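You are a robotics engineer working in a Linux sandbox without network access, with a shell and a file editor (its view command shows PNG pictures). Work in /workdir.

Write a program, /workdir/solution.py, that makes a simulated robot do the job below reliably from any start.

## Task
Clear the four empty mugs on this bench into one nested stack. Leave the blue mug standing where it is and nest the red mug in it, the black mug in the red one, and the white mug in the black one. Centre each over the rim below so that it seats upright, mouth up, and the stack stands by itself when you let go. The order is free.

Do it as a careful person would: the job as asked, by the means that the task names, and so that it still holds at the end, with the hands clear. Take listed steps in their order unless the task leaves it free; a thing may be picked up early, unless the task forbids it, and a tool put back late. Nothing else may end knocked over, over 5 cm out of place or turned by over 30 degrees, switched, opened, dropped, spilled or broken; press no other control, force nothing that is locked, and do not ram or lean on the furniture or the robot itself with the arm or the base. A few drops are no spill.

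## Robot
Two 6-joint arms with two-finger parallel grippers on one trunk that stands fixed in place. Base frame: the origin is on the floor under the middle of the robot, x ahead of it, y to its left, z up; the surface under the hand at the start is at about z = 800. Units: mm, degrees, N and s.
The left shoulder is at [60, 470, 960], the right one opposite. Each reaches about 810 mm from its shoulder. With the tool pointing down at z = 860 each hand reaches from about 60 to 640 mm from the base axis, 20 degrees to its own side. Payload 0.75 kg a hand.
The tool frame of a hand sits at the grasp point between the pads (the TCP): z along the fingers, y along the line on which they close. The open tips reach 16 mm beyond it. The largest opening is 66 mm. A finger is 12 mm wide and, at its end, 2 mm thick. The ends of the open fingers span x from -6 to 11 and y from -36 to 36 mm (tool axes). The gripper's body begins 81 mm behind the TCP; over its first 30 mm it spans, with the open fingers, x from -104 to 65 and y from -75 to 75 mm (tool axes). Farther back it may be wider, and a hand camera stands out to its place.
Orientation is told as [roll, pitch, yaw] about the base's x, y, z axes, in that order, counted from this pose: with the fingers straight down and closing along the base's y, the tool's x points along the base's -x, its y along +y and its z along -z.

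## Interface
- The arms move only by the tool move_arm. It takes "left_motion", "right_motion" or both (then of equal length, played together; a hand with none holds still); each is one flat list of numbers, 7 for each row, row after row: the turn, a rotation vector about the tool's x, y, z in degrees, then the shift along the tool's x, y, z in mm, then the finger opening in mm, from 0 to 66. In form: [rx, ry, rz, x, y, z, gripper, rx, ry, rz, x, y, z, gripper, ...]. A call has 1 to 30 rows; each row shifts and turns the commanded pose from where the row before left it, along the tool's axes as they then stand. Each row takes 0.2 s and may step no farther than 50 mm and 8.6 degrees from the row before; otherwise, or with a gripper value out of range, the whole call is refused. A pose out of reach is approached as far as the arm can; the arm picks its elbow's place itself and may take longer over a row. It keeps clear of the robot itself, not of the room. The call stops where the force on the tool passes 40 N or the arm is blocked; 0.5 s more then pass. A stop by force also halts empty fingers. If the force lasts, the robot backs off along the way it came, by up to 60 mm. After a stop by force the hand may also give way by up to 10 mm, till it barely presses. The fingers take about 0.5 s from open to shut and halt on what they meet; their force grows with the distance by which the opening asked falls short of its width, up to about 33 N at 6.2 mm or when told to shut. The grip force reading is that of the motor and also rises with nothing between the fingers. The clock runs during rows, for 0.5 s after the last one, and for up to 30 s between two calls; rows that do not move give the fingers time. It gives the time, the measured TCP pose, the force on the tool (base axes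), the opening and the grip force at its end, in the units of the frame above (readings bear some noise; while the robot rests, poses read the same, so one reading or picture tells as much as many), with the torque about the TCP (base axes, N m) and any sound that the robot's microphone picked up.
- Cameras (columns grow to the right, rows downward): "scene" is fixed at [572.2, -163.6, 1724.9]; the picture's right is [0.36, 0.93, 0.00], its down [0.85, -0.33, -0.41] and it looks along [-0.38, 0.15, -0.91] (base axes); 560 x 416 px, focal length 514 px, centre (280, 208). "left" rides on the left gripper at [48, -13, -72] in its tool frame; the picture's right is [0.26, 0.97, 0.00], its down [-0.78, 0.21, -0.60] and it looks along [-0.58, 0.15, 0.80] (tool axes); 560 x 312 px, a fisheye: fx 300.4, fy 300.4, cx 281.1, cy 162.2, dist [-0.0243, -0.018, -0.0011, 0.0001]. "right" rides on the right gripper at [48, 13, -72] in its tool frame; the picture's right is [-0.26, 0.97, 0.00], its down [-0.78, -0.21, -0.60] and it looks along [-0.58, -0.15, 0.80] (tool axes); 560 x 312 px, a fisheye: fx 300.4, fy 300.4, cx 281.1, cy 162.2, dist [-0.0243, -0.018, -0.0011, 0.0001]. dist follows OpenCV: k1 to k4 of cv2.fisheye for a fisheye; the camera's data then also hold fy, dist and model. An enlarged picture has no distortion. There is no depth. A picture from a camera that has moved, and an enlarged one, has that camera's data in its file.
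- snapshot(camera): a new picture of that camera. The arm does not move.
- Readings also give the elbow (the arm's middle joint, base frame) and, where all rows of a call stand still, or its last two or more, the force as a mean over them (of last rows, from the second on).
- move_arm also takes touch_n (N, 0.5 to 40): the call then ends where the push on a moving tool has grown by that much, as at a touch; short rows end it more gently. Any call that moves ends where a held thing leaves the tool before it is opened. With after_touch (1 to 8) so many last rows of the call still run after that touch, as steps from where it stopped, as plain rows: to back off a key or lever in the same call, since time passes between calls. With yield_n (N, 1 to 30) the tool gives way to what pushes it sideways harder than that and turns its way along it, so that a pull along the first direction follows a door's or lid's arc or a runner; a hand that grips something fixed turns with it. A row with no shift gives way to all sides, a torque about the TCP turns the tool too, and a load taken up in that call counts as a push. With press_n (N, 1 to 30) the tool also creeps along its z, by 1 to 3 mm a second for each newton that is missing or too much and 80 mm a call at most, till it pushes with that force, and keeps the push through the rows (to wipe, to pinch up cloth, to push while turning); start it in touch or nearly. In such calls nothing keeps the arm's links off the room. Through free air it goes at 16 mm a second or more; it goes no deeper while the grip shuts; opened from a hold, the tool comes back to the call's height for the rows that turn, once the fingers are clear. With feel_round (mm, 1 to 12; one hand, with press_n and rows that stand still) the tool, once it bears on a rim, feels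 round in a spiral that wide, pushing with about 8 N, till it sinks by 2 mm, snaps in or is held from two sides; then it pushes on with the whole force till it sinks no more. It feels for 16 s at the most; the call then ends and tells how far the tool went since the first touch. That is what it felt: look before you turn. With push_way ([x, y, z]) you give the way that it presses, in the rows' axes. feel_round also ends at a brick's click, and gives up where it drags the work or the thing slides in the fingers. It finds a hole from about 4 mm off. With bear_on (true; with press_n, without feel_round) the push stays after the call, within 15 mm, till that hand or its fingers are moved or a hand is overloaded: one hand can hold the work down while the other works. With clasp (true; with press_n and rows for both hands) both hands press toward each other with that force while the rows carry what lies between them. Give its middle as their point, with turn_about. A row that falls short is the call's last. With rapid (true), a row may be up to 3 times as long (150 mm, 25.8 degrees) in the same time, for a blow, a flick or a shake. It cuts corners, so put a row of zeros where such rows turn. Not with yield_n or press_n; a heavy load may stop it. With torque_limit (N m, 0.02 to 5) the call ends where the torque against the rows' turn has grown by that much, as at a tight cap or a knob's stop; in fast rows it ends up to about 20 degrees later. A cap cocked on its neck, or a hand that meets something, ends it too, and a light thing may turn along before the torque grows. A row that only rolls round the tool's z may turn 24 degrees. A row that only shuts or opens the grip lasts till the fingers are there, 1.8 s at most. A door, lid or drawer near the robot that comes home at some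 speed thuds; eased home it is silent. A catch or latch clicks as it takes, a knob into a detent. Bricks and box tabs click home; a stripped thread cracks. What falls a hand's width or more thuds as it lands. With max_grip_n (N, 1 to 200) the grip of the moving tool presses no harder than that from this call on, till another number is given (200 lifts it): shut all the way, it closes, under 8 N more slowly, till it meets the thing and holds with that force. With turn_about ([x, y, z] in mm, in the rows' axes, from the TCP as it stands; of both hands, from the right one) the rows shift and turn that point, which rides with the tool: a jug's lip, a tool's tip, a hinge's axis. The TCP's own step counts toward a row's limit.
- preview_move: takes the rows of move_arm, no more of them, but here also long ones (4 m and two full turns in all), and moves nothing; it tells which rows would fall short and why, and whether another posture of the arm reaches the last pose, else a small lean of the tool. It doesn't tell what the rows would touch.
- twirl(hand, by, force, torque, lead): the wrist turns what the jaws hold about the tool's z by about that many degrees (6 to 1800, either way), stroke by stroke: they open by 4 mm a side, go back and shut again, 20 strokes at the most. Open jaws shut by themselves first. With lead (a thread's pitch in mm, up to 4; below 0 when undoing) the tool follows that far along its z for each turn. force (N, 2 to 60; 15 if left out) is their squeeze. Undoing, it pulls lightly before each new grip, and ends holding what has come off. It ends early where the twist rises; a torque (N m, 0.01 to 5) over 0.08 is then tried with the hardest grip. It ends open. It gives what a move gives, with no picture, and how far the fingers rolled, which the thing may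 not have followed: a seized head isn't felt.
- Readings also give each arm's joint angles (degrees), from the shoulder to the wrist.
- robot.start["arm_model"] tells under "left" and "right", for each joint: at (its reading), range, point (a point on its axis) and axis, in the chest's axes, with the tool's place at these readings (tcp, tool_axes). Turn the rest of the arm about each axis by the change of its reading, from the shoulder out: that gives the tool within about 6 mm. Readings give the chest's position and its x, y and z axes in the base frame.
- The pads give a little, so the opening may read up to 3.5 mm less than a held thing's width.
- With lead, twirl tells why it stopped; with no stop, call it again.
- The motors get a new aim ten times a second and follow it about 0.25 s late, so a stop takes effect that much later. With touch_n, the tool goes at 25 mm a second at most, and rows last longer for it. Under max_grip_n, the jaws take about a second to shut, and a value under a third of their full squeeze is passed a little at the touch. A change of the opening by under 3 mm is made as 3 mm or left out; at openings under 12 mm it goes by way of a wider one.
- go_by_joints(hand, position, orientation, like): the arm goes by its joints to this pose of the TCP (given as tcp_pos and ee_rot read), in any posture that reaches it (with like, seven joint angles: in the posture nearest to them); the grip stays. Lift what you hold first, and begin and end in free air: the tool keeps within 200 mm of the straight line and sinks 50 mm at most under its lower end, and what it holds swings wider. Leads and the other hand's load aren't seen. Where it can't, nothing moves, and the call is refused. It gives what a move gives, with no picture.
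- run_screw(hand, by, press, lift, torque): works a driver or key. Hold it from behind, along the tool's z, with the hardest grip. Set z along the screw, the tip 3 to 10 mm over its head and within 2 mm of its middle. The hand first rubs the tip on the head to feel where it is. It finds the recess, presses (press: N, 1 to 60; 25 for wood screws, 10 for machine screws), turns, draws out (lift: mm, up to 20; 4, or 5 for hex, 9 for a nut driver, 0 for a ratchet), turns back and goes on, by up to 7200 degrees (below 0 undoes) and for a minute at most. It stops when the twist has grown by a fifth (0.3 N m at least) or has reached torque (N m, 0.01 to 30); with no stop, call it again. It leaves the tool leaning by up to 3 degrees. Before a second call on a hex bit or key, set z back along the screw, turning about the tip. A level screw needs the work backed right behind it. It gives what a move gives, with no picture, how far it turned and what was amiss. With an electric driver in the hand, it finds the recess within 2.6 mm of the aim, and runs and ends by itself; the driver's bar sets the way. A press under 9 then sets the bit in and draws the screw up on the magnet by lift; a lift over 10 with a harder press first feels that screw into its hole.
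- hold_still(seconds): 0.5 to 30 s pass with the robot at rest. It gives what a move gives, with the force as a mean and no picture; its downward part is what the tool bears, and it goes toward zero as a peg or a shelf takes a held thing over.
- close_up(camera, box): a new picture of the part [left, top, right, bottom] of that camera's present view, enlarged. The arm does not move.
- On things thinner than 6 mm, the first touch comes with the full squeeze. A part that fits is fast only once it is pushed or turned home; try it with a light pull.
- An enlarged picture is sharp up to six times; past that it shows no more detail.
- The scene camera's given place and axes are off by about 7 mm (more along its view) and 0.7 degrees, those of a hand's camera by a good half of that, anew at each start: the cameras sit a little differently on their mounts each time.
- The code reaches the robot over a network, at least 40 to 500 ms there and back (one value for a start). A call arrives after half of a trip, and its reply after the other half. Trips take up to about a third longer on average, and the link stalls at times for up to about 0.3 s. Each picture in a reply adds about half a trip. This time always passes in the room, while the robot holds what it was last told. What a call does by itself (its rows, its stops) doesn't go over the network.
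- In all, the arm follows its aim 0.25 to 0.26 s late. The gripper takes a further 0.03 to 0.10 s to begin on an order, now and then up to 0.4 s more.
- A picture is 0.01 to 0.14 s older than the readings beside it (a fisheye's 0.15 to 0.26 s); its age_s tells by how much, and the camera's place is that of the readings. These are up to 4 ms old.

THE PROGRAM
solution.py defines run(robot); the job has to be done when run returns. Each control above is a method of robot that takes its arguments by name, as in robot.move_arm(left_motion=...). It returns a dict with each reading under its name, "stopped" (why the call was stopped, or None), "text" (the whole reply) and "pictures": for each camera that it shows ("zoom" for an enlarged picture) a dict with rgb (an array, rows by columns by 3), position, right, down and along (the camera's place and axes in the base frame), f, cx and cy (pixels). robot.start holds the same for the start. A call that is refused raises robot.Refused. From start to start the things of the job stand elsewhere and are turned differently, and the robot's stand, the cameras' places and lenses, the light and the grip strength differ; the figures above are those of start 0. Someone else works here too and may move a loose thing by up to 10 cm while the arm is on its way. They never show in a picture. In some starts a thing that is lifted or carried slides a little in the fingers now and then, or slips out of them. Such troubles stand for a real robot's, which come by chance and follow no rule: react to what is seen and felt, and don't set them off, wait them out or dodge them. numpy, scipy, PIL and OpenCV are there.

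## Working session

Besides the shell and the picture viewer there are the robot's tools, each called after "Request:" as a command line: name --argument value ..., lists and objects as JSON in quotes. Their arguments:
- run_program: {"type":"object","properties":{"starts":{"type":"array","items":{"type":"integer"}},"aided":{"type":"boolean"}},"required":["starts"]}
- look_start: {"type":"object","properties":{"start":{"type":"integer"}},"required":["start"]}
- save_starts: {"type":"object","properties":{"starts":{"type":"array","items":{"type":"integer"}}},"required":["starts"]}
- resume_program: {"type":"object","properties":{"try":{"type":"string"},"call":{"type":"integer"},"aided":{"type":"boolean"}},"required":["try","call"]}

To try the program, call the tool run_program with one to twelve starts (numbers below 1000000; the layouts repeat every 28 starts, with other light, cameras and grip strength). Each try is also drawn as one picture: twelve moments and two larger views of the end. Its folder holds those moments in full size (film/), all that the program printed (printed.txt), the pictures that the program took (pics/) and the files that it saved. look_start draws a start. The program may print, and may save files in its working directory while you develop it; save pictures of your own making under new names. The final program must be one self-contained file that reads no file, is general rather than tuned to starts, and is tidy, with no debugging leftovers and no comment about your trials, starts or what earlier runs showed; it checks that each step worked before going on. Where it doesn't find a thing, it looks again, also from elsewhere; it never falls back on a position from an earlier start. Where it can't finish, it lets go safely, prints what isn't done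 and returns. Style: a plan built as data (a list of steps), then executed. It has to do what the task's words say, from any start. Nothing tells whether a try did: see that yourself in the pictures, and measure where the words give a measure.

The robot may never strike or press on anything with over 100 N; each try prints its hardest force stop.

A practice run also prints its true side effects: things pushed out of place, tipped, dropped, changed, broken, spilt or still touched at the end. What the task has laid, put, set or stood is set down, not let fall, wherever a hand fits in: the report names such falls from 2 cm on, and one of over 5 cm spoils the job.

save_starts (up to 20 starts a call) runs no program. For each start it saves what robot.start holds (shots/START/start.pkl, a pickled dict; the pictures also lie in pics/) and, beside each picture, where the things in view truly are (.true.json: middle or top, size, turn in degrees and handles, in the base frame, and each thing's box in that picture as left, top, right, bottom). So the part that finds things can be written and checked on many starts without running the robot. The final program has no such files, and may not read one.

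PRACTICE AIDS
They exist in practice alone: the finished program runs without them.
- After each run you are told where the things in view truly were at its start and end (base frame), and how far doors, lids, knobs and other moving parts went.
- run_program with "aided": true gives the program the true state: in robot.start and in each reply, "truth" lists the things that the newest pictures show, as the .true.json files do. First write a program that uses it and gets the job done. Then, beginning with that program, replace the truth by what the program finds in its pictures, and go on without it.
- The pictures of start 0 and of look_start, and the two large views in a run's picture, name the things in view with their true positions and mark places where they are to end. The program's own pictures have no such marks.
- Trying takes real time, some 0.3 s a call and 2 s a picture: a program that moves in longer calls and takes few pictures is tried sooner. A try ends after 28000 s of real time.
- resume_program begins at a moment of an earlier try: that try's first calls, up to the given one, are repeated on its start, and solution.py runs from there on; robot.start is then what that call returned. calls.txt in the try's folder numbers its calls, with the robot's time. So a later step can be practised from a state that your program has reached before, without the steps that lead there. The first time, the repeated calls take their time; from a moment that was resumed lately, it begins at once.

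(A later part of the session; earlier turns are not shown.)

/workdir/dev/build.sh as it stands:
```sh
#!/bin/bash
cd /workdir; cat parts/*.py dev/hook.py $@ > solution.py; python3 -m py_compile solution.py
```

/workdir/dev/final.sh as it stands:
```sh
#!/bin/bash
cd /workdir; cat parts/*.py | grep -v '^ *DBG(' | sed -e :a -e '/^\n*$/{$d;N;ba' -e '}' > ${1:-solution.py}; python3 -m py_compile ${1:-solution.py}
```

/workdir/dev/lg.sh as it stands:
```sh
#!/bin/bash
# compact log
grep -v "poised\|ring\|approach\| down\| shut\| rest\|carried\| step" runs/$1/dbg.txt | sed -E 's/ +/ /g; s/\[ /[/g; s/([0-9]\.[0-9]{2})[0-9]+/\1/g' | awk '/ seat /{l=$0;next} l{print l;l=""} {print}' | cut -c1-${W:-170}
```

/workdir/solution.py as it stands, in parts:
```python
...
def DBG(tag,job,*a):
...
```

```bash
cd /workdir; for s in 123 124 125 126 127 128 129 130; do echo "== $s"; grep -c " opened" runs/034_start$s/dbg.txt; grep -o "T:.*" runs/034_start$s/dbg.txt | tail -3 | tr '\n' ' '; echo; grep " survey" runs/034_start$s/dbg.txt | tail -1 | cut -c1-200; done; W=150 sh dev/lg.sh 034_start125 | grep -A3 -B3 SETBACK
```

```text
== 123
4
T:(405 -48 1191 t0) T:(405 -46 1077 t1) (405 -47 1169 t1) T:(405 -46 1077 t2) (408 -47 1168 t3) 
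188 303.7 survey blue [409 -40 895] h280 t0 red [408 -45 986] h214 t4 black [ 408  -47 1076] h56 t0 white [ 413  -48 1166] h14 t2 
== 124
3
T:(304 -64 1172 t2) T:(304 -65 1078 t1) (304 -65 1168 t1) T:(304 -64 1078 t1) (304 -64 1168 t2) 
149 270.1 survey blue [305 -63 895] h200 t0 red [305 -65 985] h208 t0 black [ 306  -66 1076] h222 t0 white [ 306  -66 1166] h44 t0 
== 125
3
T:(302 -35 1173 t1) T:(301 -34 1078 t2) (301 -36 1169 t1) T:(301 -34 1077 t2) (302 -35 1169 t0) 
212 366.8 survey blue [304 -32 895] h14 t0 red [302 -31 986] h190 t1 black [ 301  -31 1076] h52 t0 white [ 301  -31 1166] h52 t1 
== 126
3
T:(267 -64 1176 t2) T:(268 -64 1168 t2) T:(268 -63 1168 t3) 
152 267.1 survey blue [272 -63 895] h16 t0 red [271 -62 986] h262 t0 black [ 270  -61 1076] h256 t0 white [ 267  -59 1166] h180 t0 
== 127
3
T:(375 -18 1174 t1) T:(375 -18 1169 t1) T:(375 -15 1077 t2) (375 -18 1168 t1) 
152 295.6 survey blue [376 -17 895] h246 t0 red [376 -17 986] h194 t1 black [ 375  -18 1076] h236 t1 white [ 376  -20 1166] h330 t0 
== 128
3
T:(388 -138 1176 t1) T:(388 -138 1077 t1) (388 -139 1169 t0) T:(388 -138 1077 t0) (388 -139 1169 t1) 
195 338.9 survey blue [ 387 -141  895] h12 t0 red [ 387 -140  986] h114 t0 black [ 386 -140 1076] h194 t0 white [ 387 -141 1166] h80 t0 
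== 129
3
T:(301 -95 1173 t1) T:(301 -92 1077 t2) (299 -94 1169 t1) T:(302 -92 1077 t1) (300 -93 1168 t1) 
159 261.5 survey blue [304 -89 895] h86 t0 red [304 -91 986] h214 t0 black [ 304  -93 1076] h174 t0 white [ 304  -94 1166] h2 t0 
== 130
3
T:(355 -52 1174 t1) T:(353 -49 986 t1) (351 -47 1077 t1) (352 -50 1170 t1) T:(353 -48 986 t1) (354 -50 1169 t1) 
185 366.8 survey blue [356 -51 895] h280 t0 red [357 -50 986] h136 t0 black [ 359  -52 1076] h336 t1 white [ 359  -52 1166] h98 t0 
 42 80.7 seat off [0.6 -1.4 1.8] tilt [-1. 0.6] seen0.98 tcp [328.5 -8.4 1059.5] w29.6 F[-10. 17. -8.] 
 60 93.1 survey white [283 -205 895] h110 t0 black [475 -1 895] h282 t0 blue [306 -37 895] h14 t0 red [304 -37 986] h190 t1 
 60 93.1 choose left 35.0 1 -30.0 -50.0 goal [303.4 -36.1 1076. ] cost9.0
 74 131.4 SETBACK the left arm was stopped (stopped in row 3 (left hand): the held thing left the tool; the commanded pose is now the measured one) tc
 84 140.0 survey white [279 -204 895] h110 t0 black [487 7 895] h50 t0 blue [302 -36 895] h14 t0 red [300 -35 986] h190 t1 T:(484 10 894 t0)
 84 140.0 choose right 35.0 -1 40.0 50.0 goal [299.5 -34.7 1076. ] cost8.9
 96 172.1 lifted tcp [512.7 -5.5 920.1] w6.4 F[17. 17. -6.]
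--
134 224.9 survey white [279 -202 895] h110 t0 blue [302 -35 895] h14 t0 red [300 -34 986] h190 t1 black [299 -33 1076] h50 t0 
134 224.9 choose right 45.0 -1 110.0 40.0 goal [299.1 -33.2 1166.5] cost9.5
147 258.8 lifted tcp [309.6 -179.5 914.6] w8.0 F[1. 1. -14.]
148 263.1 SETBACK the right arm was stopped (stopped in row 4 (right hand): the held thing left the tool; the commanded pose is now the measured one) 
157 273.1 survey white [292 -188 895] h100 t0 blue [302 -33 895] h14 t0 red [300 -32 986] h190 t1 black [300 -32 1076] h52 t0 T:(293 -187 894 t0)
157 273.1 choose right 45.0 1 140.0 80.0 goal [299.5 -31.6 1166.5] cost9.7
167 302.2 lifted tcp [264.7 -210.8 913.8] w6.0 F[1. 0. -14.]
```

View /workdir/runs/034_start125/film.png

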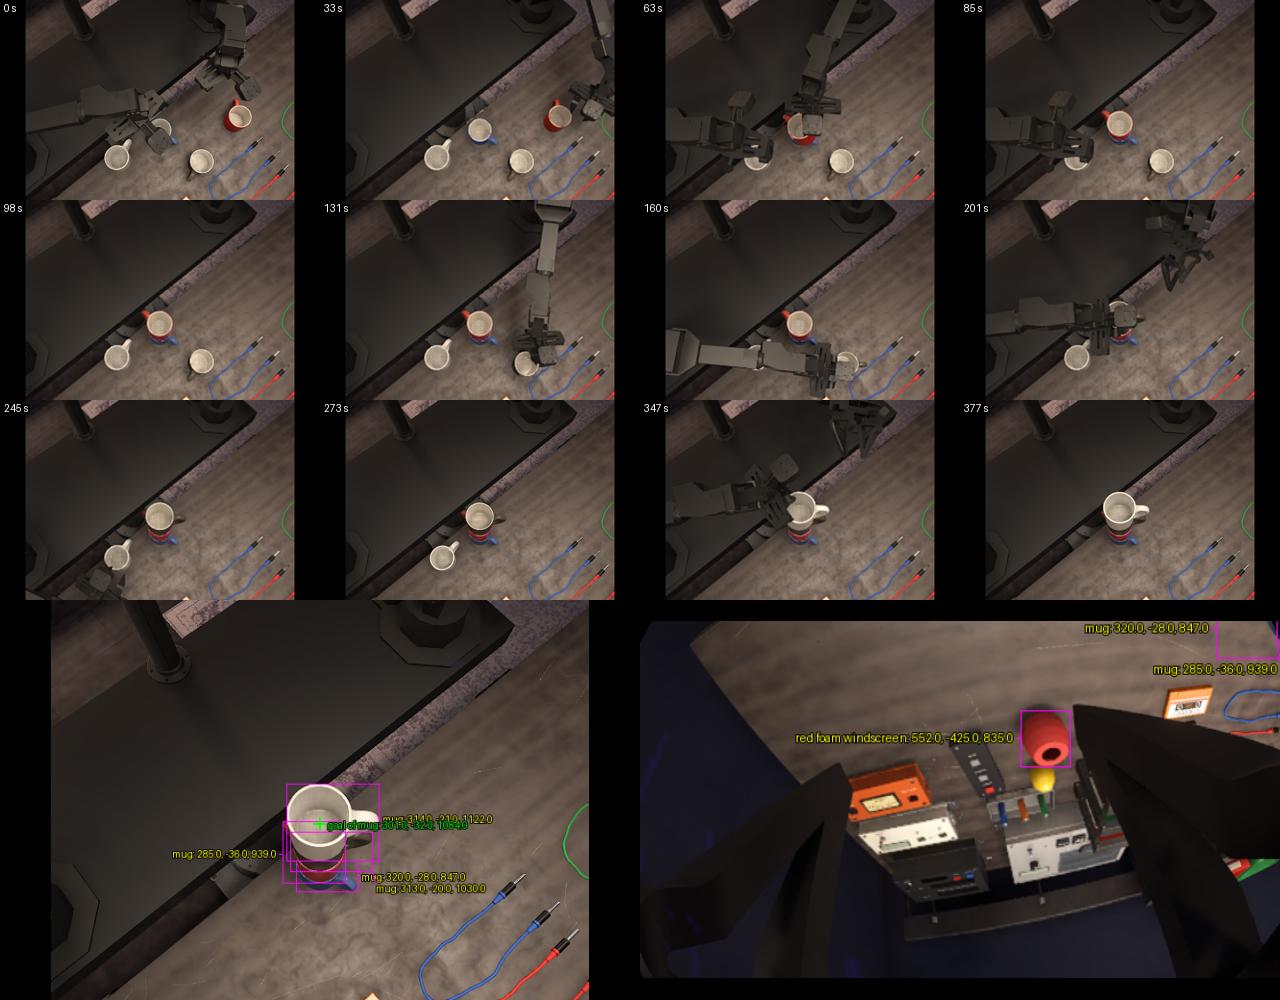

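```bash
cd /workdir; sh dev/final.sh; grep -c "DBG\|truth\|pickle\|open(" solution.py; tail -22 solution.py; md5sum solution.py; cp solution.py dev/final_v1.py
```

```text
0
        arm.glide(arm.pose.shifted(LIFT * unit(UP - arm.pose.axes[:, 2])))


def run(robot):
    job = Job(robot)
    for _ in range(ROUNDS):
        try:
            job.recover()
            job.survey()
            for step, colour in job.plan():
                getattr(job, step)(colour)
            if job.nested() == len(ORDER):
                print("The four mugs stand in one stack.")
                return
        except (Setback, robot.Refused) as setback:
            print(f"Setback: {setback}.")
    try:
        job.recover()
        job.park(*job.arms)
    except (Setback, robot.Refused) as setback:
        print(f"The hands could not be cleared: {setback}.")
    print(f"Not done, or not seen to be: {listed(ORDER[min(job.nested(), 3):])} in the stack.")
77401669a850c16d7b7128e72a87dc24  solution.py
```

Request:
run_program --starts '[200,201,202,203,204,205,206,207,208,209,210,211]'

```text
start 200: the program ran to its end; ended at 688 s after 413 calls; force stops 7, the hardest at 40 N; side effects: none; picture: runs/035_start200/film.png
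truly, at the start (base frame, mm): mug middle [305.0, 267.0, 847.0], turned 90.0 degrees; mug middle [324.0, 69.0, 847.0], turned -16.0 degrees; mug middle [469.0, 55.0, 847.0], turned 69.0 degrees; mug middle [379.0, -178.0, 847.0], turned 105.0 degrees; blue second plug middle [552.0, 208.0, 807.0], turned 0.0 degrees; rehearsal cassette middle [557.0, -150.0, 805.0], turned -89.0 degrees; blue patch lead middle [590.0, 63.0, 804.0]; blue first plug middle [627.0, 218.0, 807.0], turned 0.0 degrees; session bench purple drawer middle [406.0, 20.0, 678.0], slid to 0.0 (shut 0.0, open 340.0)
truly, at the end (base frame, mm): mug middle [289.0, 68.0, 938.0], turned -163.0 degrees; mug middle [324.0, 69.0, 847.0], turned -16.0 degrees; mug middle [322.0, 65.0, 1030.0], turned -13.0 degrees; mug middle [312.0, 49.0, 1121.0], turned -62.0 degrees; red foam windscreen middle [552.0, -425.0, 835.0]
truly, parts that move: session bench purple drawer slides from 0 (shut) to 340 (open) mm: 0 at the start, 0 to 0 on the way, 0 at the end; session bench black drawer slides from 0 (shut) to 340 (open) mm: 0 at the start, 0 to 0 on the way, 0 at the end; lead tester test button slides from 0 (shut) to 3 (open) mm: -0 at the start, -0 to -0 on the way, -0 at the end; lead tester power switch turns from 0 (shut) to 50 (open) degrees: -0 at the start, -0 to -0 on the way, -0 at the end; session bench grey drawer slides from 0 (shut) to 340 (open) mm: 0 at the start, 0 to 0 on the way, 0 at the end
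Setback: the right arm was stopped (stopped in row 6 (right hand): the held thing left the tool; the commanded pose is now the measured one).
Setback: the white mug has to stand elsewhere first.
Setback: the left arm does not get to its place.
Setback: the fingers did not come clear of the white mug.
Setback: the fingers did not come clear of the white mug.
Setback: the fingers did not come clear of the white mug.
The four mugs stand in one stack.

start 201: the program ran to its end; ended at 332 s after 198 calls; force stops 0; side effects: none; picture: runs/035_start201/film.png
truly, at the start (base frame, mm): mug middle [345.0, 146.0, 847.0], turned -144.0 degrees; mug middle [339.0, 4.0, 847.0], turned -11.0 degrees; mug middle [512.0, -29.0, 847.0], turned -81.0 degrees; mug middle [365.0, -180.0, 847.0], turned -54.0 degrees; blue second plug middle [602.0, 108.0, 807.0], turned 0.0 degrees; session bench purple drawer middle [456.0, -80.0, 678.0], slid to 0.0 (shut 0.0, open 340.0)
truly, at the end (base frame, mm): mug middle [329.0, -11.0, 937.0], turned -65.0 degrees; mug middle [339.0, 4.0, 847.0], turned -11.0 degrees; mug middle [325.0, -20.0, 1029.0], turned -79.0 degrees; mug middle [332.0, -23.0, 1120.0], turned -52.0 degrees
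truly, parts that move: session bench purple drawer slides from 0 (shut) to 340 (open) mm: 0 at the start, 0 to 0 on the way, 0 at the end; session bench black drawer slides from 0 (shut) to 340 (open) mm: 0 at the start, 0 to 0 on the way, 0 at the end; lead tester test button slides from 0 (shut) to 3 (open) mm: -0 at the start, -0 to -0 on the way, -0 at the end
The four mugs stand in one stack.

start 202: the program ran to its end; ended at 266 s after 163 calls; force stops 0; side effects: none; picture: runs/035_start202/film.png
truly, at the start (base frame, mm): mug middle [285.0, 95.0, 847.0], turned 127.0 degrees; mug middle [329.0, -134.0, 847.0], turned 130.0 degrees; mug middle [478.0, -48.0, 847.0], turned 121.0 degrees; mug middle [422.0, -362.0, 847.0], turned 60.0 degrees; rehearsal cassette middle [557.0, -250.0, 805.0], turned -89.0 degrees; old drive middle [607.0, -410.0, 873.0], turned -90.0 degrees; blue second plug middle [552.0, 108.0, 807.0], turned 0.0 degrees; blank cassette middle [647.0, -260.0, 805.0], turned -86.0 degrees; blue patch lead middle [590.0, -37.0, 804.0]; red foam windscreen middle [552.0, -525.0, 835.0]; backup drive middle [677.0, -410.0, 873.0], turned -90.0 degrees; session bench purple drawer middle [406.0, -80.0, 678.0], slid to 0.0 (shut 0.0, open 340.0); blue first plug middle [627.0, 118.0, 807.0], turned 0.0 degrees
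truly, at the end (base frame, mm): mug middle [326.0, -138.0, 938.0], turned 147.0 degrees; mug middle [329.0, -134.0, 847.0], turned 130.0 degrees; mug middle [329.0, -131.0, 1030.0], turned 125.0 degrees; mug middle [324.0, -137.0, 1122.0], turned 153.0 degrees; red foam windscreen middle [552.0, -525.0, 835.0]; green preamp end plug middle [537.0, 502.0, 810.0], turned 0.0 degrees
truly, parts that move: session bench purple drawer slides from 0 (shut) to 340 (open) mm: 0 at the start, 0 to 0 on the way, 0 at the end; lead tester test button slides from 0 (shut) to 3 (open) mm: -0 at the start, -0 to -0 on the way, -0 at the end; lead tester power switch turns from 0 (shut) to 50 (open) degrees: -0 at the start, -0 to -0 on the way, -0 at the end; television remote mute button slides from 0 (shut) to 3 (open) mm: -0 at the start, -0 to -0 on the way, -0 at the end; session bench grey drawer slides from 0 (shut) to 340 (open) mm: 0 at the start, 0 to 0 on the way, 0 at the end; television remote source button slides from 0 (shut) to 3 (open) mm: -0 at the start, -0 to -0 on the way, -0 at the end; television remote power button slides from 0 (shut) to 3 (open) mm: -0 at the start, -0 to -0 on the way, -0 at the end
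The four mugs stand in one stack.

start 203: the program ran to its end; ended at 351 s after 236 calls; force stops 0; side effects: none; picture: runs/035_start203/film.png
truly, at the start (base frame, mm): mug middle [360.0, 303.0, 847.0], turned -42.0 degrees; mug middle [330.0, 65.0, 847.0], turned 153.0 degrees; mug middle [474.0, 67.0, 847.0], turned -74.0 degrees; mug middle [436.0, -154.0, 847.0], turned -91.0 degrees; blue second plug middle [552.0, 208.0, 807.0], turned 0.0 degrees; rehearsal cassette middle [557.0, -150.0, 805.0], turned -89.0 degrees; blue first plug middle [627.0, 218.0, 807.0], turned 0.0 degrees; blue patch lead middle [590.0, 63.0, 804.0]; microphone lead middle [589.0, 431.0, 805.0]; session bench purple drawer middle [406.0, 20.0, 678.0], slid to 0.0 (shut 0.0, open 340.0); red second plug middle [682.0, 208.0, 807.0], turned 0.0 degrees; old drive middle [607.0, -310.0, 873.0], turned -90.0 degrees
truly, at the end (base frame, mm): mug middle [336.0, 42.0, 939.0], turned -122.0 degrees; mug middle [330.0, 65.0, 847.0], turned 153.0 degrees; mug middle [360.0, 48.0, 1030.0], turned -34.0 degrees; mug middle [339.0, 75.0, 1122.0], turned 117.0 degrees; red foam windscreen middle [552.0, -425.0, 835.0]; television remote mute button middle [587.0, -534.0, 824.0], slid to -0.0 (shut 0.0, open 3.0)
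truly, parts that move: session bench purple drawer slides from 0 (shut) to 340 (open) mm: 0 at the start, 0 to 0 on the way, 0 at the end; session bench black drawer slides from 0 (shut) to 340 (open) mm: 0 at the start, 0 to 0 on the way, 0 at the end; lead tester test button slides from 0 (shut) to 3 (open) mm: -0 at the start, -0 to -0 on the way, -0 at the end; lead tester power switch turns from 0 (shut) to 50 (open) degrees: -0 at the start, -0 to -0 on the way, -0 at the end; cassette record key slides from 0 (shut) to 3 (open) mm: -0 at the start, -0 to -0 on the way, -0 at the end; television remote mute button slides from 0 (shut) to 3 (open) mm: -0 at the start, -0 to -0 on the way, -0 at the end
Setback: the white mug has to stand elsewhere first.
The four mugs stand in one stack.

start 204: the program ran to its end; ended at 264 s after 168 calls; force stops 0; side effects: none; picture: runs/035_start204/film.png
truly, at the start (base frame, mm): mug middle [302.0, 229.0, 847.0], turned -179.0 degrees; mug middle [389.0, -38.0, 847.0], turned 39.0 degrees; mug middle [391.0, 127.0, 847.0], turned 3.0 degrees; mug middle [303.0, -264.0, 847.0], turned -46.0 degrees; blue second plug middle [552.0, 208.0, 807.0], turned 0.0 degrees; rehearsal cassette middle [557.0, -150.0, 805.0], turned -89.0 degrees; session bench purple drawer middle [406.0, 20.0, 678.0], slid to 0.0 (shut 0.0, open 340.0); blue patch lead middle [590.0, 63.0, 804.0]; blue first plug middle [627.0, 218.0, 807.0], turned 0.0 degrees
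truly, at the end (base frame, mm): mug middle [360.0, -60.0, 939.0], turned -144.0 degrees; mug middle [389.0, -38.0, 847.0], turned 39.0 degrees; mug middle [387.0, -62.0, 1029.0], turned -44.0 degrees; mug middle [361.0, -65.0, 1121.0], turned -141.0 degrees; red foam windscreen middle [552.0, -425.0, 835.0]; green preamp end plug middle [537.0, 602.0, 810.0], turned 0.0 degrees
truly, parts that move: session bench purple drawer slides from 0 (shut) to 340 (open) mm: 0 at the start, 0 to 0 on the way, 0 at the end; session bench black drawer slides from 0 (shut) to 340 (open) mm: 0 at the start, 0 to 0 on the way, 0 at the end; lead tester test button slides from 0 (shut) to 3 (open) mm: -0 at the start, -0 to -0 on the way, -0 at the end
The four mugs stand in one stack.

start 205: the program ran to its end; ended at 336 s after 188 calls; force stops 0; side effects: none; picture: runs/035_start205/film.png
truly, at the start (base frame, mm): mug middle [319.0, 175.0, 847.0], turned 106.0 degrees; mug middle [304.0, -69.0, 847.0], turned 25.0 degrees; mug middle [462.0, -35.0, 847.0], turned 90.0 degrees; mug middle [410.0, -372.0, 847.0], turned -45.0 degrees; rehearsal cassette middle [557.0, -200.0, 805.0], turned -89.0 degrees; old drive middle [607.0, -360.0, 873.0], turned -90.0 degrees; blue second plug middle [552.0, 158.0, 807.0], turned 0.0 degrees; red foam windscreen middle [552.0, -475.0, 835.0]; blank cassette middle [647.0, -210.0, 805.0], turned -86.0 degrees; backup drive middle [677.0, -360.0, 873.0], turned -90.0 degrees; blue patch lead middle [590.0, 13.0, 804.0]; session bench purple drawer middle [406.0, -30.0, 678.0], slid to 0.0 (shut 0.0, open 340.0)
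truly, at the end (base frame, mm): mug middle [270.0, -81.0, 939.0], turned -166.0 degrees; mug middle [304.0, -69.0, 847.0], turned 26.0 degrees; mug middle [292.0, -59.0, 1031.0], turned 73.0 degrees; mug middle [293.0, -62.0, 1122.0], turned 68.0 degrees; red foam windscreen middle [552.0, -475.0, 835.0]; green preamp end plug middle [537.0, 552.0, 810.0], turned 0.0 degrees
truly, parts that move: session bench purple drawer slides from 0 (shut) to 340 (open) mm: 0 at the start, 0 to 0 on the way, 0 at the end; session bench black drawer slides from 0 (shut) to 340 (open) mm: 0 at the start, 0 to 0 on the way, 0 at the end; lead tester test button slides from 0 (shut) to 3 (open) mm: -0 at the start, -0 to -0 on the way, -0 at the end; session bench grey drawer slides from 0 (shut) to 340 (open) mm: 0 at the start, 0 to 0 on the way, 0 at the end
Setback: the left arm was stopped (stopped in row 10 (left hand): the held thing left the tool; the commanded pose is now the measured one).
The four mugs stand in one stack.

start 206: the program ran to its end; ended at 368 s after 240 calls; force stops 0; side effects: none; picture: runs/035_start206/film.png
truly, at the start (base frame, mm): mug middle [418.0, 175.0, 847.0], turned -56.0 degrees; mug middle [286.0, 98.0, 847.0], turned -77.0 degrees; mug middle [463.0, 25.0, 847.0], turned -103.0 degrees; mug middle [377.0, -126.0, 847.0], turned 125.0 degrees; blue second plug middle [552.0, 208.0, 807.0], turned 0.0 degrees; rehearsal cassette middle [557.0, -150.0, 805.0], turned -89.0 degrees; blue patch lead middle [590.0, 63.0, 804.0]; blue first plug middle [627.0, 218.0, 807.0], turned 0.0 degrees; session bench purple drawer middle [406.0, 20.0, 678.0], slid to 0.0 (shut 0.0, open 340.0); old drive middle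 [607.0, -310.0, 873.0], turned -90.0 degrees
truly, at the end (base frame, mm): mug middle [264.0, 112.0, 939.0], turned -170.0 degrees; mug middle [286.0, 98.0, 847.0], turned -77.0 degrees; mug middle [284.0, 99.0, 1031.0], turned -83.0 degrees; mug middle [297.0, 110.0, 1122.0], turned -23.0 degrees; red foam windscreen middle [552.0, -425.0, 835.0]
truly, parts that move: session bench purple drawer slides from 0 (shut) to 340 (open) mm: 0 at the start, 0 to 0 on the way, 0 at the end; session bench black drawer slides from 0 (shut) to 340 (open) mm: 0 at the start, 0 to 0 on the way, 0 at the end; green microphone end plug release tab turns from 0 (shut) to 9 (open) degrees: -0 at the start, -0 to -0 on the way, -0 at the end; lead tester test button slides from 0 (shut) to 3 (open) mm: -0 at the start, -0 to -0 on the way, -0 at the end; lead tester power switch turns from 0 (shut) to 50 (open) degrees: -0 at the start, -0 to -0 on the way, -0 at the end; cassette record key slides from 0 (shut) to 3 (open) mm: -0 at the start, -0 to -0 on the way, -0 at the end; cassette play key slides from 0 (shut) to 3 (open) mm: -0 at the start, -0 to -0 on the way, -0 at the end; television remote mute button slides from 0 (shut) to 3 (open) mm: -0 at the start, -0 to -0 on the way, -0 at the end
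Setback: the left arm was stopped (stopped in row 7 (left hand): the held thing left the tool; the commanded pose is now the measured one).
The four mugs stand in one stack.

start 207: the program ran to its end; ended at 355 s after 183 calls; force stops 0; side effects: none; picture: runs/035_start207/film.png
truly, at the start (base frame, mm): mug middle [410.0, 331.0, 847.0], turned 152.0 degrees; mug middle [409.0, -57.0, 847.0], turned -81.0 degrees; mug middle [507.0, 114.0, 847.0], turned 47.0 degrees; mug middle [478.0, -309.0, 847.0], turned -92.0 degrees; blue second plug middle [602.0, 208.0, 807.0], turned 0.0 degrees; rehearsal cassette middle [607.0, -150.0, 805.0], turned -89.0 degrees; blue patch lead middle [640.0, 63.0, 804.0]
truly, at the end (base frame, mm): mug middle [389.0, -46.0, 938.0], turned -157.0 degrees; mug middle [409.0, -57.0, 847.0], turned -81.0 degrees; mug middle [414.0, -26.0, 1030.0], turned 55.0 degrees; mug middle [421.0, -39.0, 1122.0], turned 10.0 degrees
truly, parts that move: session bench black drawer slides from 0 (shut) to 340 (open) mm: 0 at the start, 0 to 0 on the way, 0 at the end; session bench purple drawer slides from 0 (shut) to 340 (open) mm: 0 at the start, 0 to 0 on the way, 0 at the end; lead tester test button slides from 0 (shut) to 3 (open) mm: -0 at the start, -0 to -0 on the way, -0 at the end; lead tester power switch turns from 0 (shut) to 50 (open) degrees: -0 at the start, -0 to -0 on the way, -0 at the end; cassette record key slides from 0 (shut) to 3 (open) mm: -0 at the start, -0 to -0 on the way, -0 at the end; television remote mute button slides from 0 (shut) to 3 (open) mm: -0 at the start, -0 to -0 on the way, -0 at the end
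The four mugs stand in one stack.

start 208: the program ran to its end; ended at 307 s after 168 calls; force stops 0; side effects: none; picture: runs/035_start208/film.png
truly, at the start (base frame, mm): mug middle [458.0, 137.0, 847.0], turned 4.0 degrees; mug middle [286.0, -70.0, 847.0], turned -161.0 degrees; mug middle [447.0, -60.0, 847.0], turned -121.0 degrees; mug middle [403.0, -250.0, 847.0], turned -24.0 degrees; rehearsal cassette middle [557.0, -150.0, 805.0], turned -89.0 degrees; old drive middle [607.0, -310.0, 873.0], turned -90.0 degrees; red foam windscreen middle [552.0, -425.0, 835.0]; blue second plug middle [552.0, 208.0, 807.0], turned 0.0 degrees; blank cassette middle [647.0, -160.0, 805.0], turned -86.0 degrees; backup drive middle [677.0, -310.0, 873.0], turned -90.0 degrees; blue patch lead middle [590.0, 63.0, 804.0]
truly, at the end (base frame, mm): mug middle [315.0, -77.0, 939.0], turned -47.0 degrees; mug middle [286.0, -70.0, 847.0], turned -161.0 degrees; mug middle [286.0, -70.0, 1030.0], turned -157.0 degrees; mug middle [312.0, -50.0, 1122.0], turned 52.0 degrees; red foam windscreen middle [552.0, -425.0, 835.0]
truly, parts that move: session bench purple drawer slides from 0 (shut) to 340 (open) mm: 0 at the start, 0 to 0 on the way, 0 at the end; lead tester test button slides from 0 (shut) to 3 (open) mm: -0 at the start, -0 to -0 on the way, -0 at the end; preamp power switch turns from 0 (shut) to 50 (open) degrees: -0 at the start, -0 to -0 on the way, -0 at the end; lead tester power switch turns from 0 (shut) to 50 (open) degrees: -0 at the start, -0 to -0 on the way, -0 at the end; session bench grey drawer slides from 0 (shut) to 340 (open) mm: 0 at the start, 0 to 0 on the way, 0 at the end; television remote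 mute button slides from 0 (shut) to 3 (open) mm: -0 at the start, -0 to -0 on the way, -0 at the end; television remote source button slides from 0 (shut) to 3 (open) mm: -0 at the start, -0 to -0 on the way, -0 at the end; television remote power button slides from 0 (shut) to 3 (open) mm: -0 at the start, -0 to -0 on the way, -0 at the end
The four mugs stand in one stack.

start 209: the program ran to its end; ended at 278 s after 164 calls; force stops 0; side effects: none; picture: runs/035_start209/film.png
truly, at the start (base frame, mm): mug middle [430.0, 219.0, 847.0], turned 141.0 degrees; mug middle [320.0, -28.0, 847.0], turned 15.0 degrees; mug middle [475.0, -12.0, 847.0], turned -75.0 degrees; mug middle [276.0, -183.0, 847.0], turned 109.0 degrees; rehearsal cassette middle [557.0, -150.0, 805.0], turned -89.0 degrees; blue second plug middle [552.0, 208.0, 807.0], turned 0.0 degrees; blue patch lead middle [590.0, 63.0, 804.0]; session bench purple drawer middle [406.0, 20.0, 678.0], slid to 0.0 (shut 0.0, open 340.0); old drive middle [607.0, -310.0, 873.0], turned -90.0 degrees
truly, at the end (base frame, mm): mug middle [285.0, -36.0, 939.0], turned -172.0 degrees; mug middle [320.0, -28.0, 847.0], turned 15.0 degrees; mug middle [304.0, -52.0, 1030.0], turned -83.0 degrees; mug middle [318.0, -27.0, 1121.0], turned 29.0 degrees; red foam windscreen middle [552.0, -425.0, 835.0]
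truly, parts that move: session bench purple drawer slides from 0 (shut) to 340 (open) mm: 0 at the start, 0 to 0 on the way, 0 at the end; television remote mute button slides from 0 (shut) to 3 (open) mm: -0 at the start, -0 to -0 on the way, -0 at the end; lead tester test button slides from 0 (shut) to 3 (open) mm: -0 at the start, -0 to -0 on the way, -0 at the end; session bench black drawer slides from 0 (shut) to 340 (open) mm: 0 at the start, 0 to 0 on the way, 0 at the end; lead tester power switch turns from 0 (shut) to 50 (open) degrees: -0 at the start, -0 to -0 on the way, -0 at the end; session bench grey drawer slides from 0 (shut) to 340 (open) mm: 0 at the start, 0 to 0 on the way, 0 at the end
The four mugs stand in one stack.

start 210: the program ran to its end; ended at 269 s after 150 calls; force stops 0; side effects: none; picture: runs/035_start210/film.png
truly, at the start (base frame, mm): mug middle [432.0, 232.0, 847.0], turned -13.0 degrees; mug middle [287.0, -59.0, 847.0], turned 15.0 degrees; mug middle [473.0, -66.0, 847.0], turned -5.0 degrees; mug middle [364.0, -292.0, 847.0], turned -118.0 degrees; blue second plug middle [552.0, 158.0, 807.0], turned 0.0 degrees; rehearsal cassette middle [557.0, -200.0, 805.0], turned -89.0 degrees; session bench purple drawer middle [406.0, -30.0, 678.0], slid to 0.0 (shut 0.0, open 340.0); blue patch lead middle [590.0, 13.0, 804.0]
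truly, at the end (base frame, mm): mug middle [271.0, -82.0, 939.0], turned -88.0 degrees; mug middle [287.0, -59.0, 847.0], turned 16.0 degrees; mug middle [288.0, -63.0, 1030.0], turned 3.0 degrees; mug middle [252.0, -63.0, 1121.0], turned 176.0 degrees; red foam windscreen middle [552.0, -475.0, 835.0]
truly, parts that move: session bench purple drawer slides from 0 (shut) to 340 (open) mm: 0 at the start, 0 to 0 on the way, 0 at the end; session bench black drawer slides from 0 (shut) to 340 (open) mm: 0 at the start, 0 to 0 on the way, 0 at the end; green microphone end plug release tab turns from 0 (shut) to 9 (open) degrees: -0 at the start, -0 to -0 on the way, -0 at the end; lead tester power switch turns from 0 (shut) to 50 (open) degrees: -0 at the start, -0 to -0 on the way, -0 at the end; session bench grey drawer slides from 0 (shut) to 340 (open) mm: 0 at the start, 0 to 0 on the way, 0 at the end; cassette record key slides from 0 (shut) to 3 (open) mm: -0 at the start, -0 to -0 on the way, -0 at the end
The four mugs stand in one stack.

start 211: the program ran to its end; ended at 282 s after 169 calls; force stops 0; side effects: none; picture: runs/035_start211/film.png
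truly, at the start (base frame, mm): mug middle [440.0, 143.0, 847.0], turned 145.0 degrees; mug middle [368.0, -32.0, 847.0], turned -115.0 degrees; mug middle [518.0, -37.0, 847.0], turned -99.0 degrees; mug middle [443.0, -208.0, 847.0], turned 1.0 degrees; blue second plug middle [602.0, 158.0, 807.0], turned 0.0 degrees
truly, at the end (base frame, mm): mug middle [358.0, -16.0, 939.0], turned -179.0 degrees; mug middle [368.0, -32.0, 847.0], turned -115.0 degrees; mug middle [367.0, -31.0, 1030.0], turned -120.0 degrees; mug middle [392.0, -27.0, 1121.0], turned -34.0 degrees
truly, parts that move: session bench purple drawer slides from 0 (shut) to 340 (open) mm: 0 at the start, 0 to 0 on the way, 0 at the end; session bench black drawer slides from 0 (shut) to 340 (open) mm: 0 at the start, 0 to 0 on the way, 0 at the end; lead tester test button slides from 0 (shut) to 3 (open) mm: -0 at the start, -0 to -0 on the way, -0 at the end; headphone amplifier power switch turns from 0 (shut) to 50 (open) degrees: -0 at the start, -0 to -0 on the way, -0 at the end; lead tester power switch turns from 0 (shut) to 50 (open) degrees: -0 at the start, -0 to -0 on the way, -0 at the end
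The four mugs stand in one stack.
```

```bash
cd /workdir
cat > dev/axes.py <<'E'
import sys,numpy as np
# per line: start, then x y z yaw for red, blue, black, white
for l in sys.stdin:
    v=list(map(float,l.split()));m=np.array(v[1:]).reshape(4,4)[[1,0,2,3]];a=m[:,:2]-19*np.c_[np.cos(np.radians(m[:,3])),np.sin(np.radians(m[:,3]))]
    print(int(v[0]),'step off',np.linalg.norm(np.diff(a,axis=0),axis=1).round(1),'dz',np.diff(m[:,2]))
E
python3 dev/axes.py <<'E'
200 289 68 938 -163 324 69 847 -16 322 65 1030 -13 312 49 1121 -62
201 329 -11 937 -65 339 4 847 -11 325 -20 1029 -79 332 -23 1120 -52
202 326 -138 938 147 329 -134 847 130 329 -131 1030 125 324 -137 1122 153
203 336 42 939 -122 330 65 847 153 360 48 1030 -34 339 75 1122 117
204 360 -60 939 -144 389 -38 847 39 387 -62 1029 -44 361 -65 1121 -141
205 270 -81 939 -166 304 -69 847 26 292 -59 1031 73 293 -62 1122 68
206 264 112 939 -170 286 98 847 -77 284 99 1031 -83 297 110 1122 -23
207 389 -46 938 -157 409 -57 847 -81 414 -26 1030 55 421 -39 1122 10
208 315 -77 939 -47 286 -70 847 -161 286 -70 1030 -157 312 -50 1122 52
209 285 -36 939 -172 320 -28 847 15 304 -52 1030 -83 318 -27 1121 29
210 271 -82 939 -88 287 -59 847 16 288 -63 1030 3 252 -63 1121 176
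211 358 -16 939 -179 368 -32 847 -115 367 -31 1030 -120 392 -27 1121 -34
E
grep -n -i "stop\|force" runs/035_start200/calls.txt | cut -c1-220 | head -20; sed -n 1,5p runs/035_start200/calls.txt | cut -c1-200; ls runs/035_start200/pics | wc -l
```

```text
200 step off [1.6 5.6 3.5] dz [91. 92. 91.]
201 step off [1.5 7.6 6.8] dz [90. 92. 91.]
202 step off [0.8 2.7 1.4] dz [91. 92. 92.]
203 step off [1.9 1.9 3.4] dz [92. 91. 92.]
204 step off [1.6 2.  4.9] dz [92. 90. 92.]
205 step off [1.8 2.1 2.5] dz [92. 92. 91.]
206 step off [1.6 2.8 2.2] dz [92. 92. 91.]
207 step off [0.6 4.5 1.1] dz [91. 92. 92.]
208 step off [2.  1.5 4. ] dz [92. 91. 92.]
209 step off [2.2 2.1 3.1] dz [92. 91. 91.]
210 step off [2.  1.6 2. ] dz [92. 91. 91.]
211 step off [1.3 1.2 1.8] dz [92. 91. 91.]
1 4.4 s move_arm
2 8.4 s move_arm
3 8.6 s snapshot
4 11.0 s close_up
5 11.3 s close_up
508
```

View /workdir/runs/035_start200/film.png

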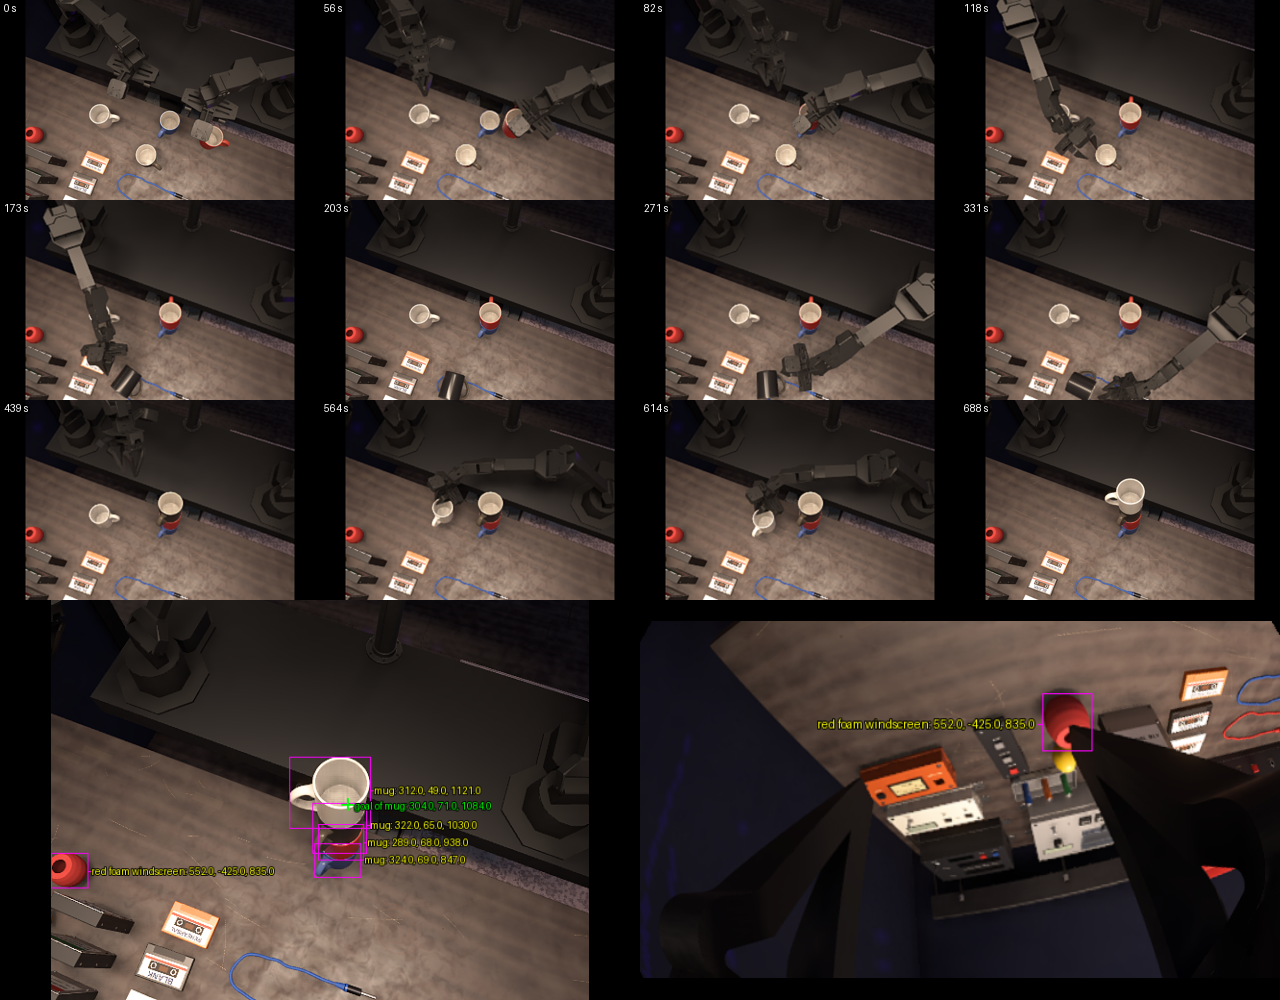

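```bash
cd /workdir; sh dev/build.sh
```

```text
(no output)
```

Request:
run_program --starts '[200,201]' --aided true

```text
start 200: the program ran to its end; ended at 340 s after 203 calls; force stops 0; side effects: none; picture: runs/036_start200/film.png
truly, at the start (base frame, mm): mug middle [305.0, 267.0, 847.0], turned 90.0 degrees; mug middle [324.0, 69.0, 847.0], turned -16.0 degrees; mug middle [469.0, 55.0, 847.0], turned 69.0 degrees; mug middle [379.0, -178.0, 847.0], turned 105.0 degrees; blue second plug middle [552.0, 208.0, 807.0], turned 0.0 degrees; rehearsal cassette middle [557.0, -150.0, 805.0], turned -89.0 degrees; blue patch lead middle [590.0, 63.0, 804.0]; blue first plug middle [627.0, 218.0, 807.0], turned 0.0 degrees; session bench purple drawer middle [406.0, 20.0, 678.0], slid to 0.0 (shut 0.0, open 340.0)
truly, at the end (base frame, mm): mug middle [289.0, 71.0, 939.0], turned -169.0 degrees; mug middle [324.0, 69.0, 847.0], turned -16.0 degrees; mug middle [322.0, 84.0, 1030.0], turned 30.0 degrees; mug middle [321.0, 63.0, 1122.0], turned -43.0 degrees; red foam windscreen middle [552.0, -425.0, 835.0]
truly, parts that move: session bench purple drawer slides from 0 (shut) to 340 (open) mm: 0 at the start, 0 to 0 on the way, 0 at the end; session bench black drawer slides from 0 (shut) to 340 (open) mm: 0 at the start, 0 to 0 on the way, 0 at the end; lead tester test button slides from 0 (shut) to 3 (open) mm: -0 at the start, -0 to -0 on the way, -0 at the end; lead tester power switch turns from 0 (shut) to 50 (open) degrees: -0 at the start, -0 to -0 on the way, -0 at the end; cassette record key slides from 0 (shut) to 3 (open) mm: -0 at the start, -0 to -0 on the way, -0 at the end; cassette play key slides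 from 0 (shut) to 3 (open) mm: -0 at the start, -0 to -0 on the way, -0 at the end
The four mugs stand in one stack.

start 201: the program ran to its end; ended at 311 s after 189 calls; force stops 0; side effects: none; picture: runs/036_start201/film.png
truly, at the start (base frame, mm): mug middle [345.0, 146.0, 847.0], turned -144.0 degrees; mug middle [339.0, 4.0, 847.0], turned -11.0 degrees; mug middle [512.0, -29.0, 847.0], turned -81.0 degrees; mug middle [365.0, -180.0, 847.0], turned -54.0 degrees; blue second plug middle [602.0, 108.0, 807.0], turned 0.0 degrees; session bench purple drawer middle [456.0, -80.0, 678.0], slid to 0.0 (shut 0.0, open 340.0)
truly, at the end (base frame, mm): mug middle [328.0, -10.0, 938.0], turned -67.0 degrees; mug middle [339.0, 4.0, 847.0], turned -11.0 degrees; mug middle [325.0, -17.0, 1029.0], turned -79.0 degrees; mug middle [327.0, -23.0, 1120.0], turned -70.0 degrees
truly, parts that move: session bench purple drawer slides from 0 (shut) to 340 (open) mm: 0 at the start, 0 to 0 on the way, 0 at the end; session bench black drawer slides from 0 (shut) to 340 (open) mm: 0 at the start, 0 to 0 on the way, 0 at the end; lead tester test button slides from 0 (shut) to 3 (open) mm: -0 at the start, -0 to -0 on the way, -0 at the end
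The four mugs stand in one stack.
```

```bash
cd /workdir; grep -v "poised\|ring\|approach\| down\| shut\| rest\| step" runs/036_start201/dbg.txt | sed -E 's/ +/ /g; s/\[ /[/g' | cut -c1-190 | head -60; awk '$2>430 && $2<640 && $4!="close_up"' runs/035_start200/calls.txt | tr '\n' ';' | sed 's/ s move_arm//g'
```

```text
 7 8.2 survey white [358 -139 895] h306 t0 black [513 14 895] h278 t0 red [364 183 895] h216 t0 blue [326 33 895] h238 t0 T:(360 157 894 t0) (320 7 894 t0) (509 -10 894 t0) (353 -164 894 t0)
 7 8.2 choose left 15.0 1 -100.0 -30.0 goal [325.9 33.1 985.5] cost6.3
 19 39.8 lifted tcp [391.3 146.5 916.6] w5.2 F[-1. 0. -14.]
 20 45.8 carried err [0.2 0.5 0.9] tcp [345.4 150.1 1019.4] w5.2 F[-9. 11. -8.]
 26 55.6 watch seen0.81 0.81 [308.1 10.4 894.4] [308.1 10.3 894.6] [2.9 -3. ] [2.7 -2.8]
 28 60.1 seat off [12.4 18.8 37. ] tilt [-2.3 -1.7] seen0.78 tcp [345.7 49.6 1016.3] w5.2 F[-10. 19. -10.] T:(332 22 1020 t4)
 29 60.1 seat off [12.2 17.9 37.6] tilt [-2.2 -1.6] seen0.78 tcp [345.7 49.6 1016.3] w5.2 F[-10. 19. -10.] T:(332 21 1020 t4)
 31 63.8 seat off [0.5 -2.4 25.2] tilt [-0. 0.] seen0.75 tcp [337.1 31.7 1002.8] w5.2 F[-10. 17. -7.] T:(322 3 1008 t1)
 33 66.0 seat off [-1.1 0.5 4. ] tilt [0.6 0.1] seen0.78 tcp [336.8 35.5 981.5] w5.2 F[12. -21. 0.] T:(321 7 987 t2)
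 35 67.3 seat off [-1.4 1.2 3.1] tilt [0.7 -0. ] seen0.76 tcp [336.5 36.1 980.6] w5.2 F[0. -3. 2.] T:(320 7 986 t2)
 36 69.0 opened 0 tcp [336.6 35.7 978.8] w16.2 F[4. -8. 5.]
 37 69.0 seat off [-1.9 1.3 2.9] tilt [0.7 -0.7] seen0.75 tcp [336.6 35.7 978.8] w16.2 F[4. -8. 5.] T:(320 7 985 t2)
 40 73.1 seat off [-1. 0.6 2.6] tilt [0.3 -0.2] seen0.99 tcp [334.8 36. 1038.6] w30.2 F[-11. 18. -9.] 
 59 85.9 survey white [355 -152 895] h306 t0 black [509 1 895] h278 t0 blue [322 20 895] h238 t0 red [322 16 986] h252 t0 
 59 85.9 choose left 35.0 1 -30.0 -30.0 goal [322.7 15.9 1076. ] cost8.5
 70 115.0 lifted tcp [528. 17.5 916.7] w6.7 F[-0. -0. -12.]
 71 121.0 carried err [-3.2 6.2 2.6] tcp [339.5 137.2 1113.1] w6.7 F[11. -15. 2.]
 77 130.9 watch seen1.00 1.00 [306.2 9.1 986. ] [306.3 9.2 985.7] [2.6 -4.4] [2.5 -4.3]
 79 135.7 seat off [9. -3.7 41.7] tilt [-1.7 2. ] seen0.79 tcp [344.8 26.3 1109.4] w6.7 F[-8. 20. -13.] T:(330 -1 1115 t2)
 80 135.7 seat off [8.7 -4.4 42.2] tilt [-1.6 2.1] seen0.78 tcp [344.8 26.3 1109.4] w6.7 F[-8. 20. -13.] 
 82 139.1 seat off [-1.5 1.8 18.5] tilt [0.6 -0.9] seen0.78 tcp [337. 29.4 1086.8] w6.7 F[0. -1. 1.] T:(321 3 1091 t4)
 84 140.7 seat off [1.1 -1.2 15.4] tilt [-0.6 0.3] seen0.78 tcp [338.4 28.1 1083.4] w6.7 F[11. -21. 5.] T:(323 2 1088 t3)
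 86 142.3 seat off [0.5 -0.1 7. ] tilt [-0. 0.] seen0.78 tcp [338.6 29.4 1074.9] w6.7 F[-0. -2. 5.] T:(323 3 1080 t3)
 88 143.9 seat off [0.4 0.4 3.1] tilt [-0.2 0.1] seen0.78 tcp [338.2 29.7 1072. ] w6.7 F[10. -20. 3.] T:(322 3 1076 t3)
 89 145.7 opened 0 tcp [338. 30.6 1078.2] w16.5 F[6. -14. 3.]
 90 145.7 seat off [0.2 -0.1 3.2] tilt [-0.3 -0.5] seen0.79 tcp [338. 30.6 1078.2] w16.5 F[6. -14. 3.] T:(320 7 985 t3) (322 2 1076 t3)
 93 149.9 seat off [0.4 -0.8 3.2] tilt [-0.4 -0.2] seen0.98 tcp [338.2 30.5 1140.4] w29.6 F[-8. 17. -12.] 
107 163.0 survey white [351 -165 895] h306 t0 blue [319 7 895] h238 t0 red [319 3 986] h252 t0 black [318 -4 1076] h266 t0 
107 163.0 choose right 15.0 1 140.0 160.0 goal [380. -140. 895.] cost2.7
118 198.1 lifted tcp [323.7 -190.1 913.6] w4.3 F[0. -1. -13.]
119 201.3 carried err [1.4 0.2 0.7] tcp [365.7 -171.9 915.7] w4.3 F[-15. -13. -4.]
120 201.3 lean 15.0 13 tcp [365.7 -171.9 915.7] w4.3 F[-15. -13. -4.]
138 219.9 survey white [376 -137 895] h336 t0 blue [320 8 895] h238 t0 red [320 4 986] h252 t0 black [320 -2 1076] h266 t0 T:(376 -137 894 t0)
138 219.9 choose right 45.0 1 130.0 80.0 goal [319.8 -2.6 1166.5] cost9.4
152 248.1 lifted tcp [354.3 -153.6 924.6] w8.1 F[-1. -0. -14.]
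153 255.0 carried err [-0.7 -1.6 2.5] tcp [287.5 -90.1 1206. ] w8.1 F[-8. -13. -14.]
159 264.9 watch seen0.99 0.97 [312.4 -0.6 1080.6] [312.5 -0.6 1081.1] [-1.2 -3. ] [-1.2 -3.1]
161 269.7 seat off [2.2 6.8 37. ] tilt [0. 3.1] seen0.82 tcp [288.7 11.9 1201.6] w8.1 F[-12. -19. -20.] T:(323 3 1203 t0)
162 269.7 seat off [2.3 7.3 37.3] tilt [-0. 3.] seen0.83 tcp [288.7 11.9 1201.6] w8.1 F[-12. -19. -20.] 
164 274.4 seat off [-0.3 -0.6 25.9] tilt [-0.2 -0.1] seen0.90 tcp [286.8 -0.4 1191.3] w8.1 F[11. 20. 11.] T:(321 -6 1191 t3)
166 276.8 seat off [0.5 -1. 7.5] tilt [-0.3 -0.1] seen0.84 tcp [288.1 0.2 1172.8] w8.1 F[14. 19. 9.] T:(321 -5 1172 t3)
168 278.7 seat off [-1.3 -0.1 2.9] tilt [0.1 -0.2] seen0.84 tcp [286.9 1.1 1168.4] w8.1 F[4. 2. 6.] T:(321 1 1076 t4) (320 -4 1167 t3)
169 280.9 opened 0 tcp [286.4 1.9 1168.2] w15.9 F[3. 2. 7.]
170 280.9 seat off [-1. -0.3 2.3] tilt [0.2 -0.6] seen0.83 tcp [286.4 1.9 1168.2] w15.9 F[3. 2. 7.] T:(320 -5 1167 t4)
173 285.5 seat off [-1. -0.6 2.1] tilt [0.2 -0.6] seen0.95 tcp [285.3 1.1 1229.3] w29.9 F[-11. -16. -17.] 
189 298.8 survey blue [322 9 895] h238 t0 red [322 5 986] h252 t0 black [322 -2 1076] h266 t0 white [321 -11 1166] h290 t0 
244 430.8;246 432.7;247 435.2;249 439.4;250 446.5;251 448.2;252 448.4 s snapshot;267 460.7 s snapshot;272 471.6;273 471.8 s snapshot;275 474.1;276 474.2 s snapshot;278 477.0;279 478.1;280 479.1;281 481.0;282 482.6;283 484.5;284 490.4;285 490.6 s snapshot;286 492.4;287 493.5;288 494.5;289 495.6;290 496.6;291 497.7;292 499.4;293 501.8;294 505.9;295 506.1 s snapshot;310 525.4;311 525.6 s snapshot;313 528.3;314 528.5 s snapshot;316 531.7;317 532.8;318 534.9;319 535.9;320 537.0;321 538.0;322 539.9;323 541.8;324 543.1;325 548.1;326 551.0;327 554.5;328 555.6;329 556.8;330 558.0;331 560.7;332 563.5;333 566.1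;334 566.2 s snapshot;335 568.3;336 569.4;337 570.4;338 572.9;339 575.4;340 582.1;341 582.3 s snapshot;350 596.5;351 596.6 s snapshot;353 599.5;354 599.7 s snapshot;356 601.7;357 601.8 s snapshot;359 605.1;360 607.0;361 608.0;362 609.1;363 610.2;364 611.8;365 613.7;366 615.0;367 623.1;368 630.2;369 631.4 s hold_still;370 631.6 s snapshot;373 636.5;
```

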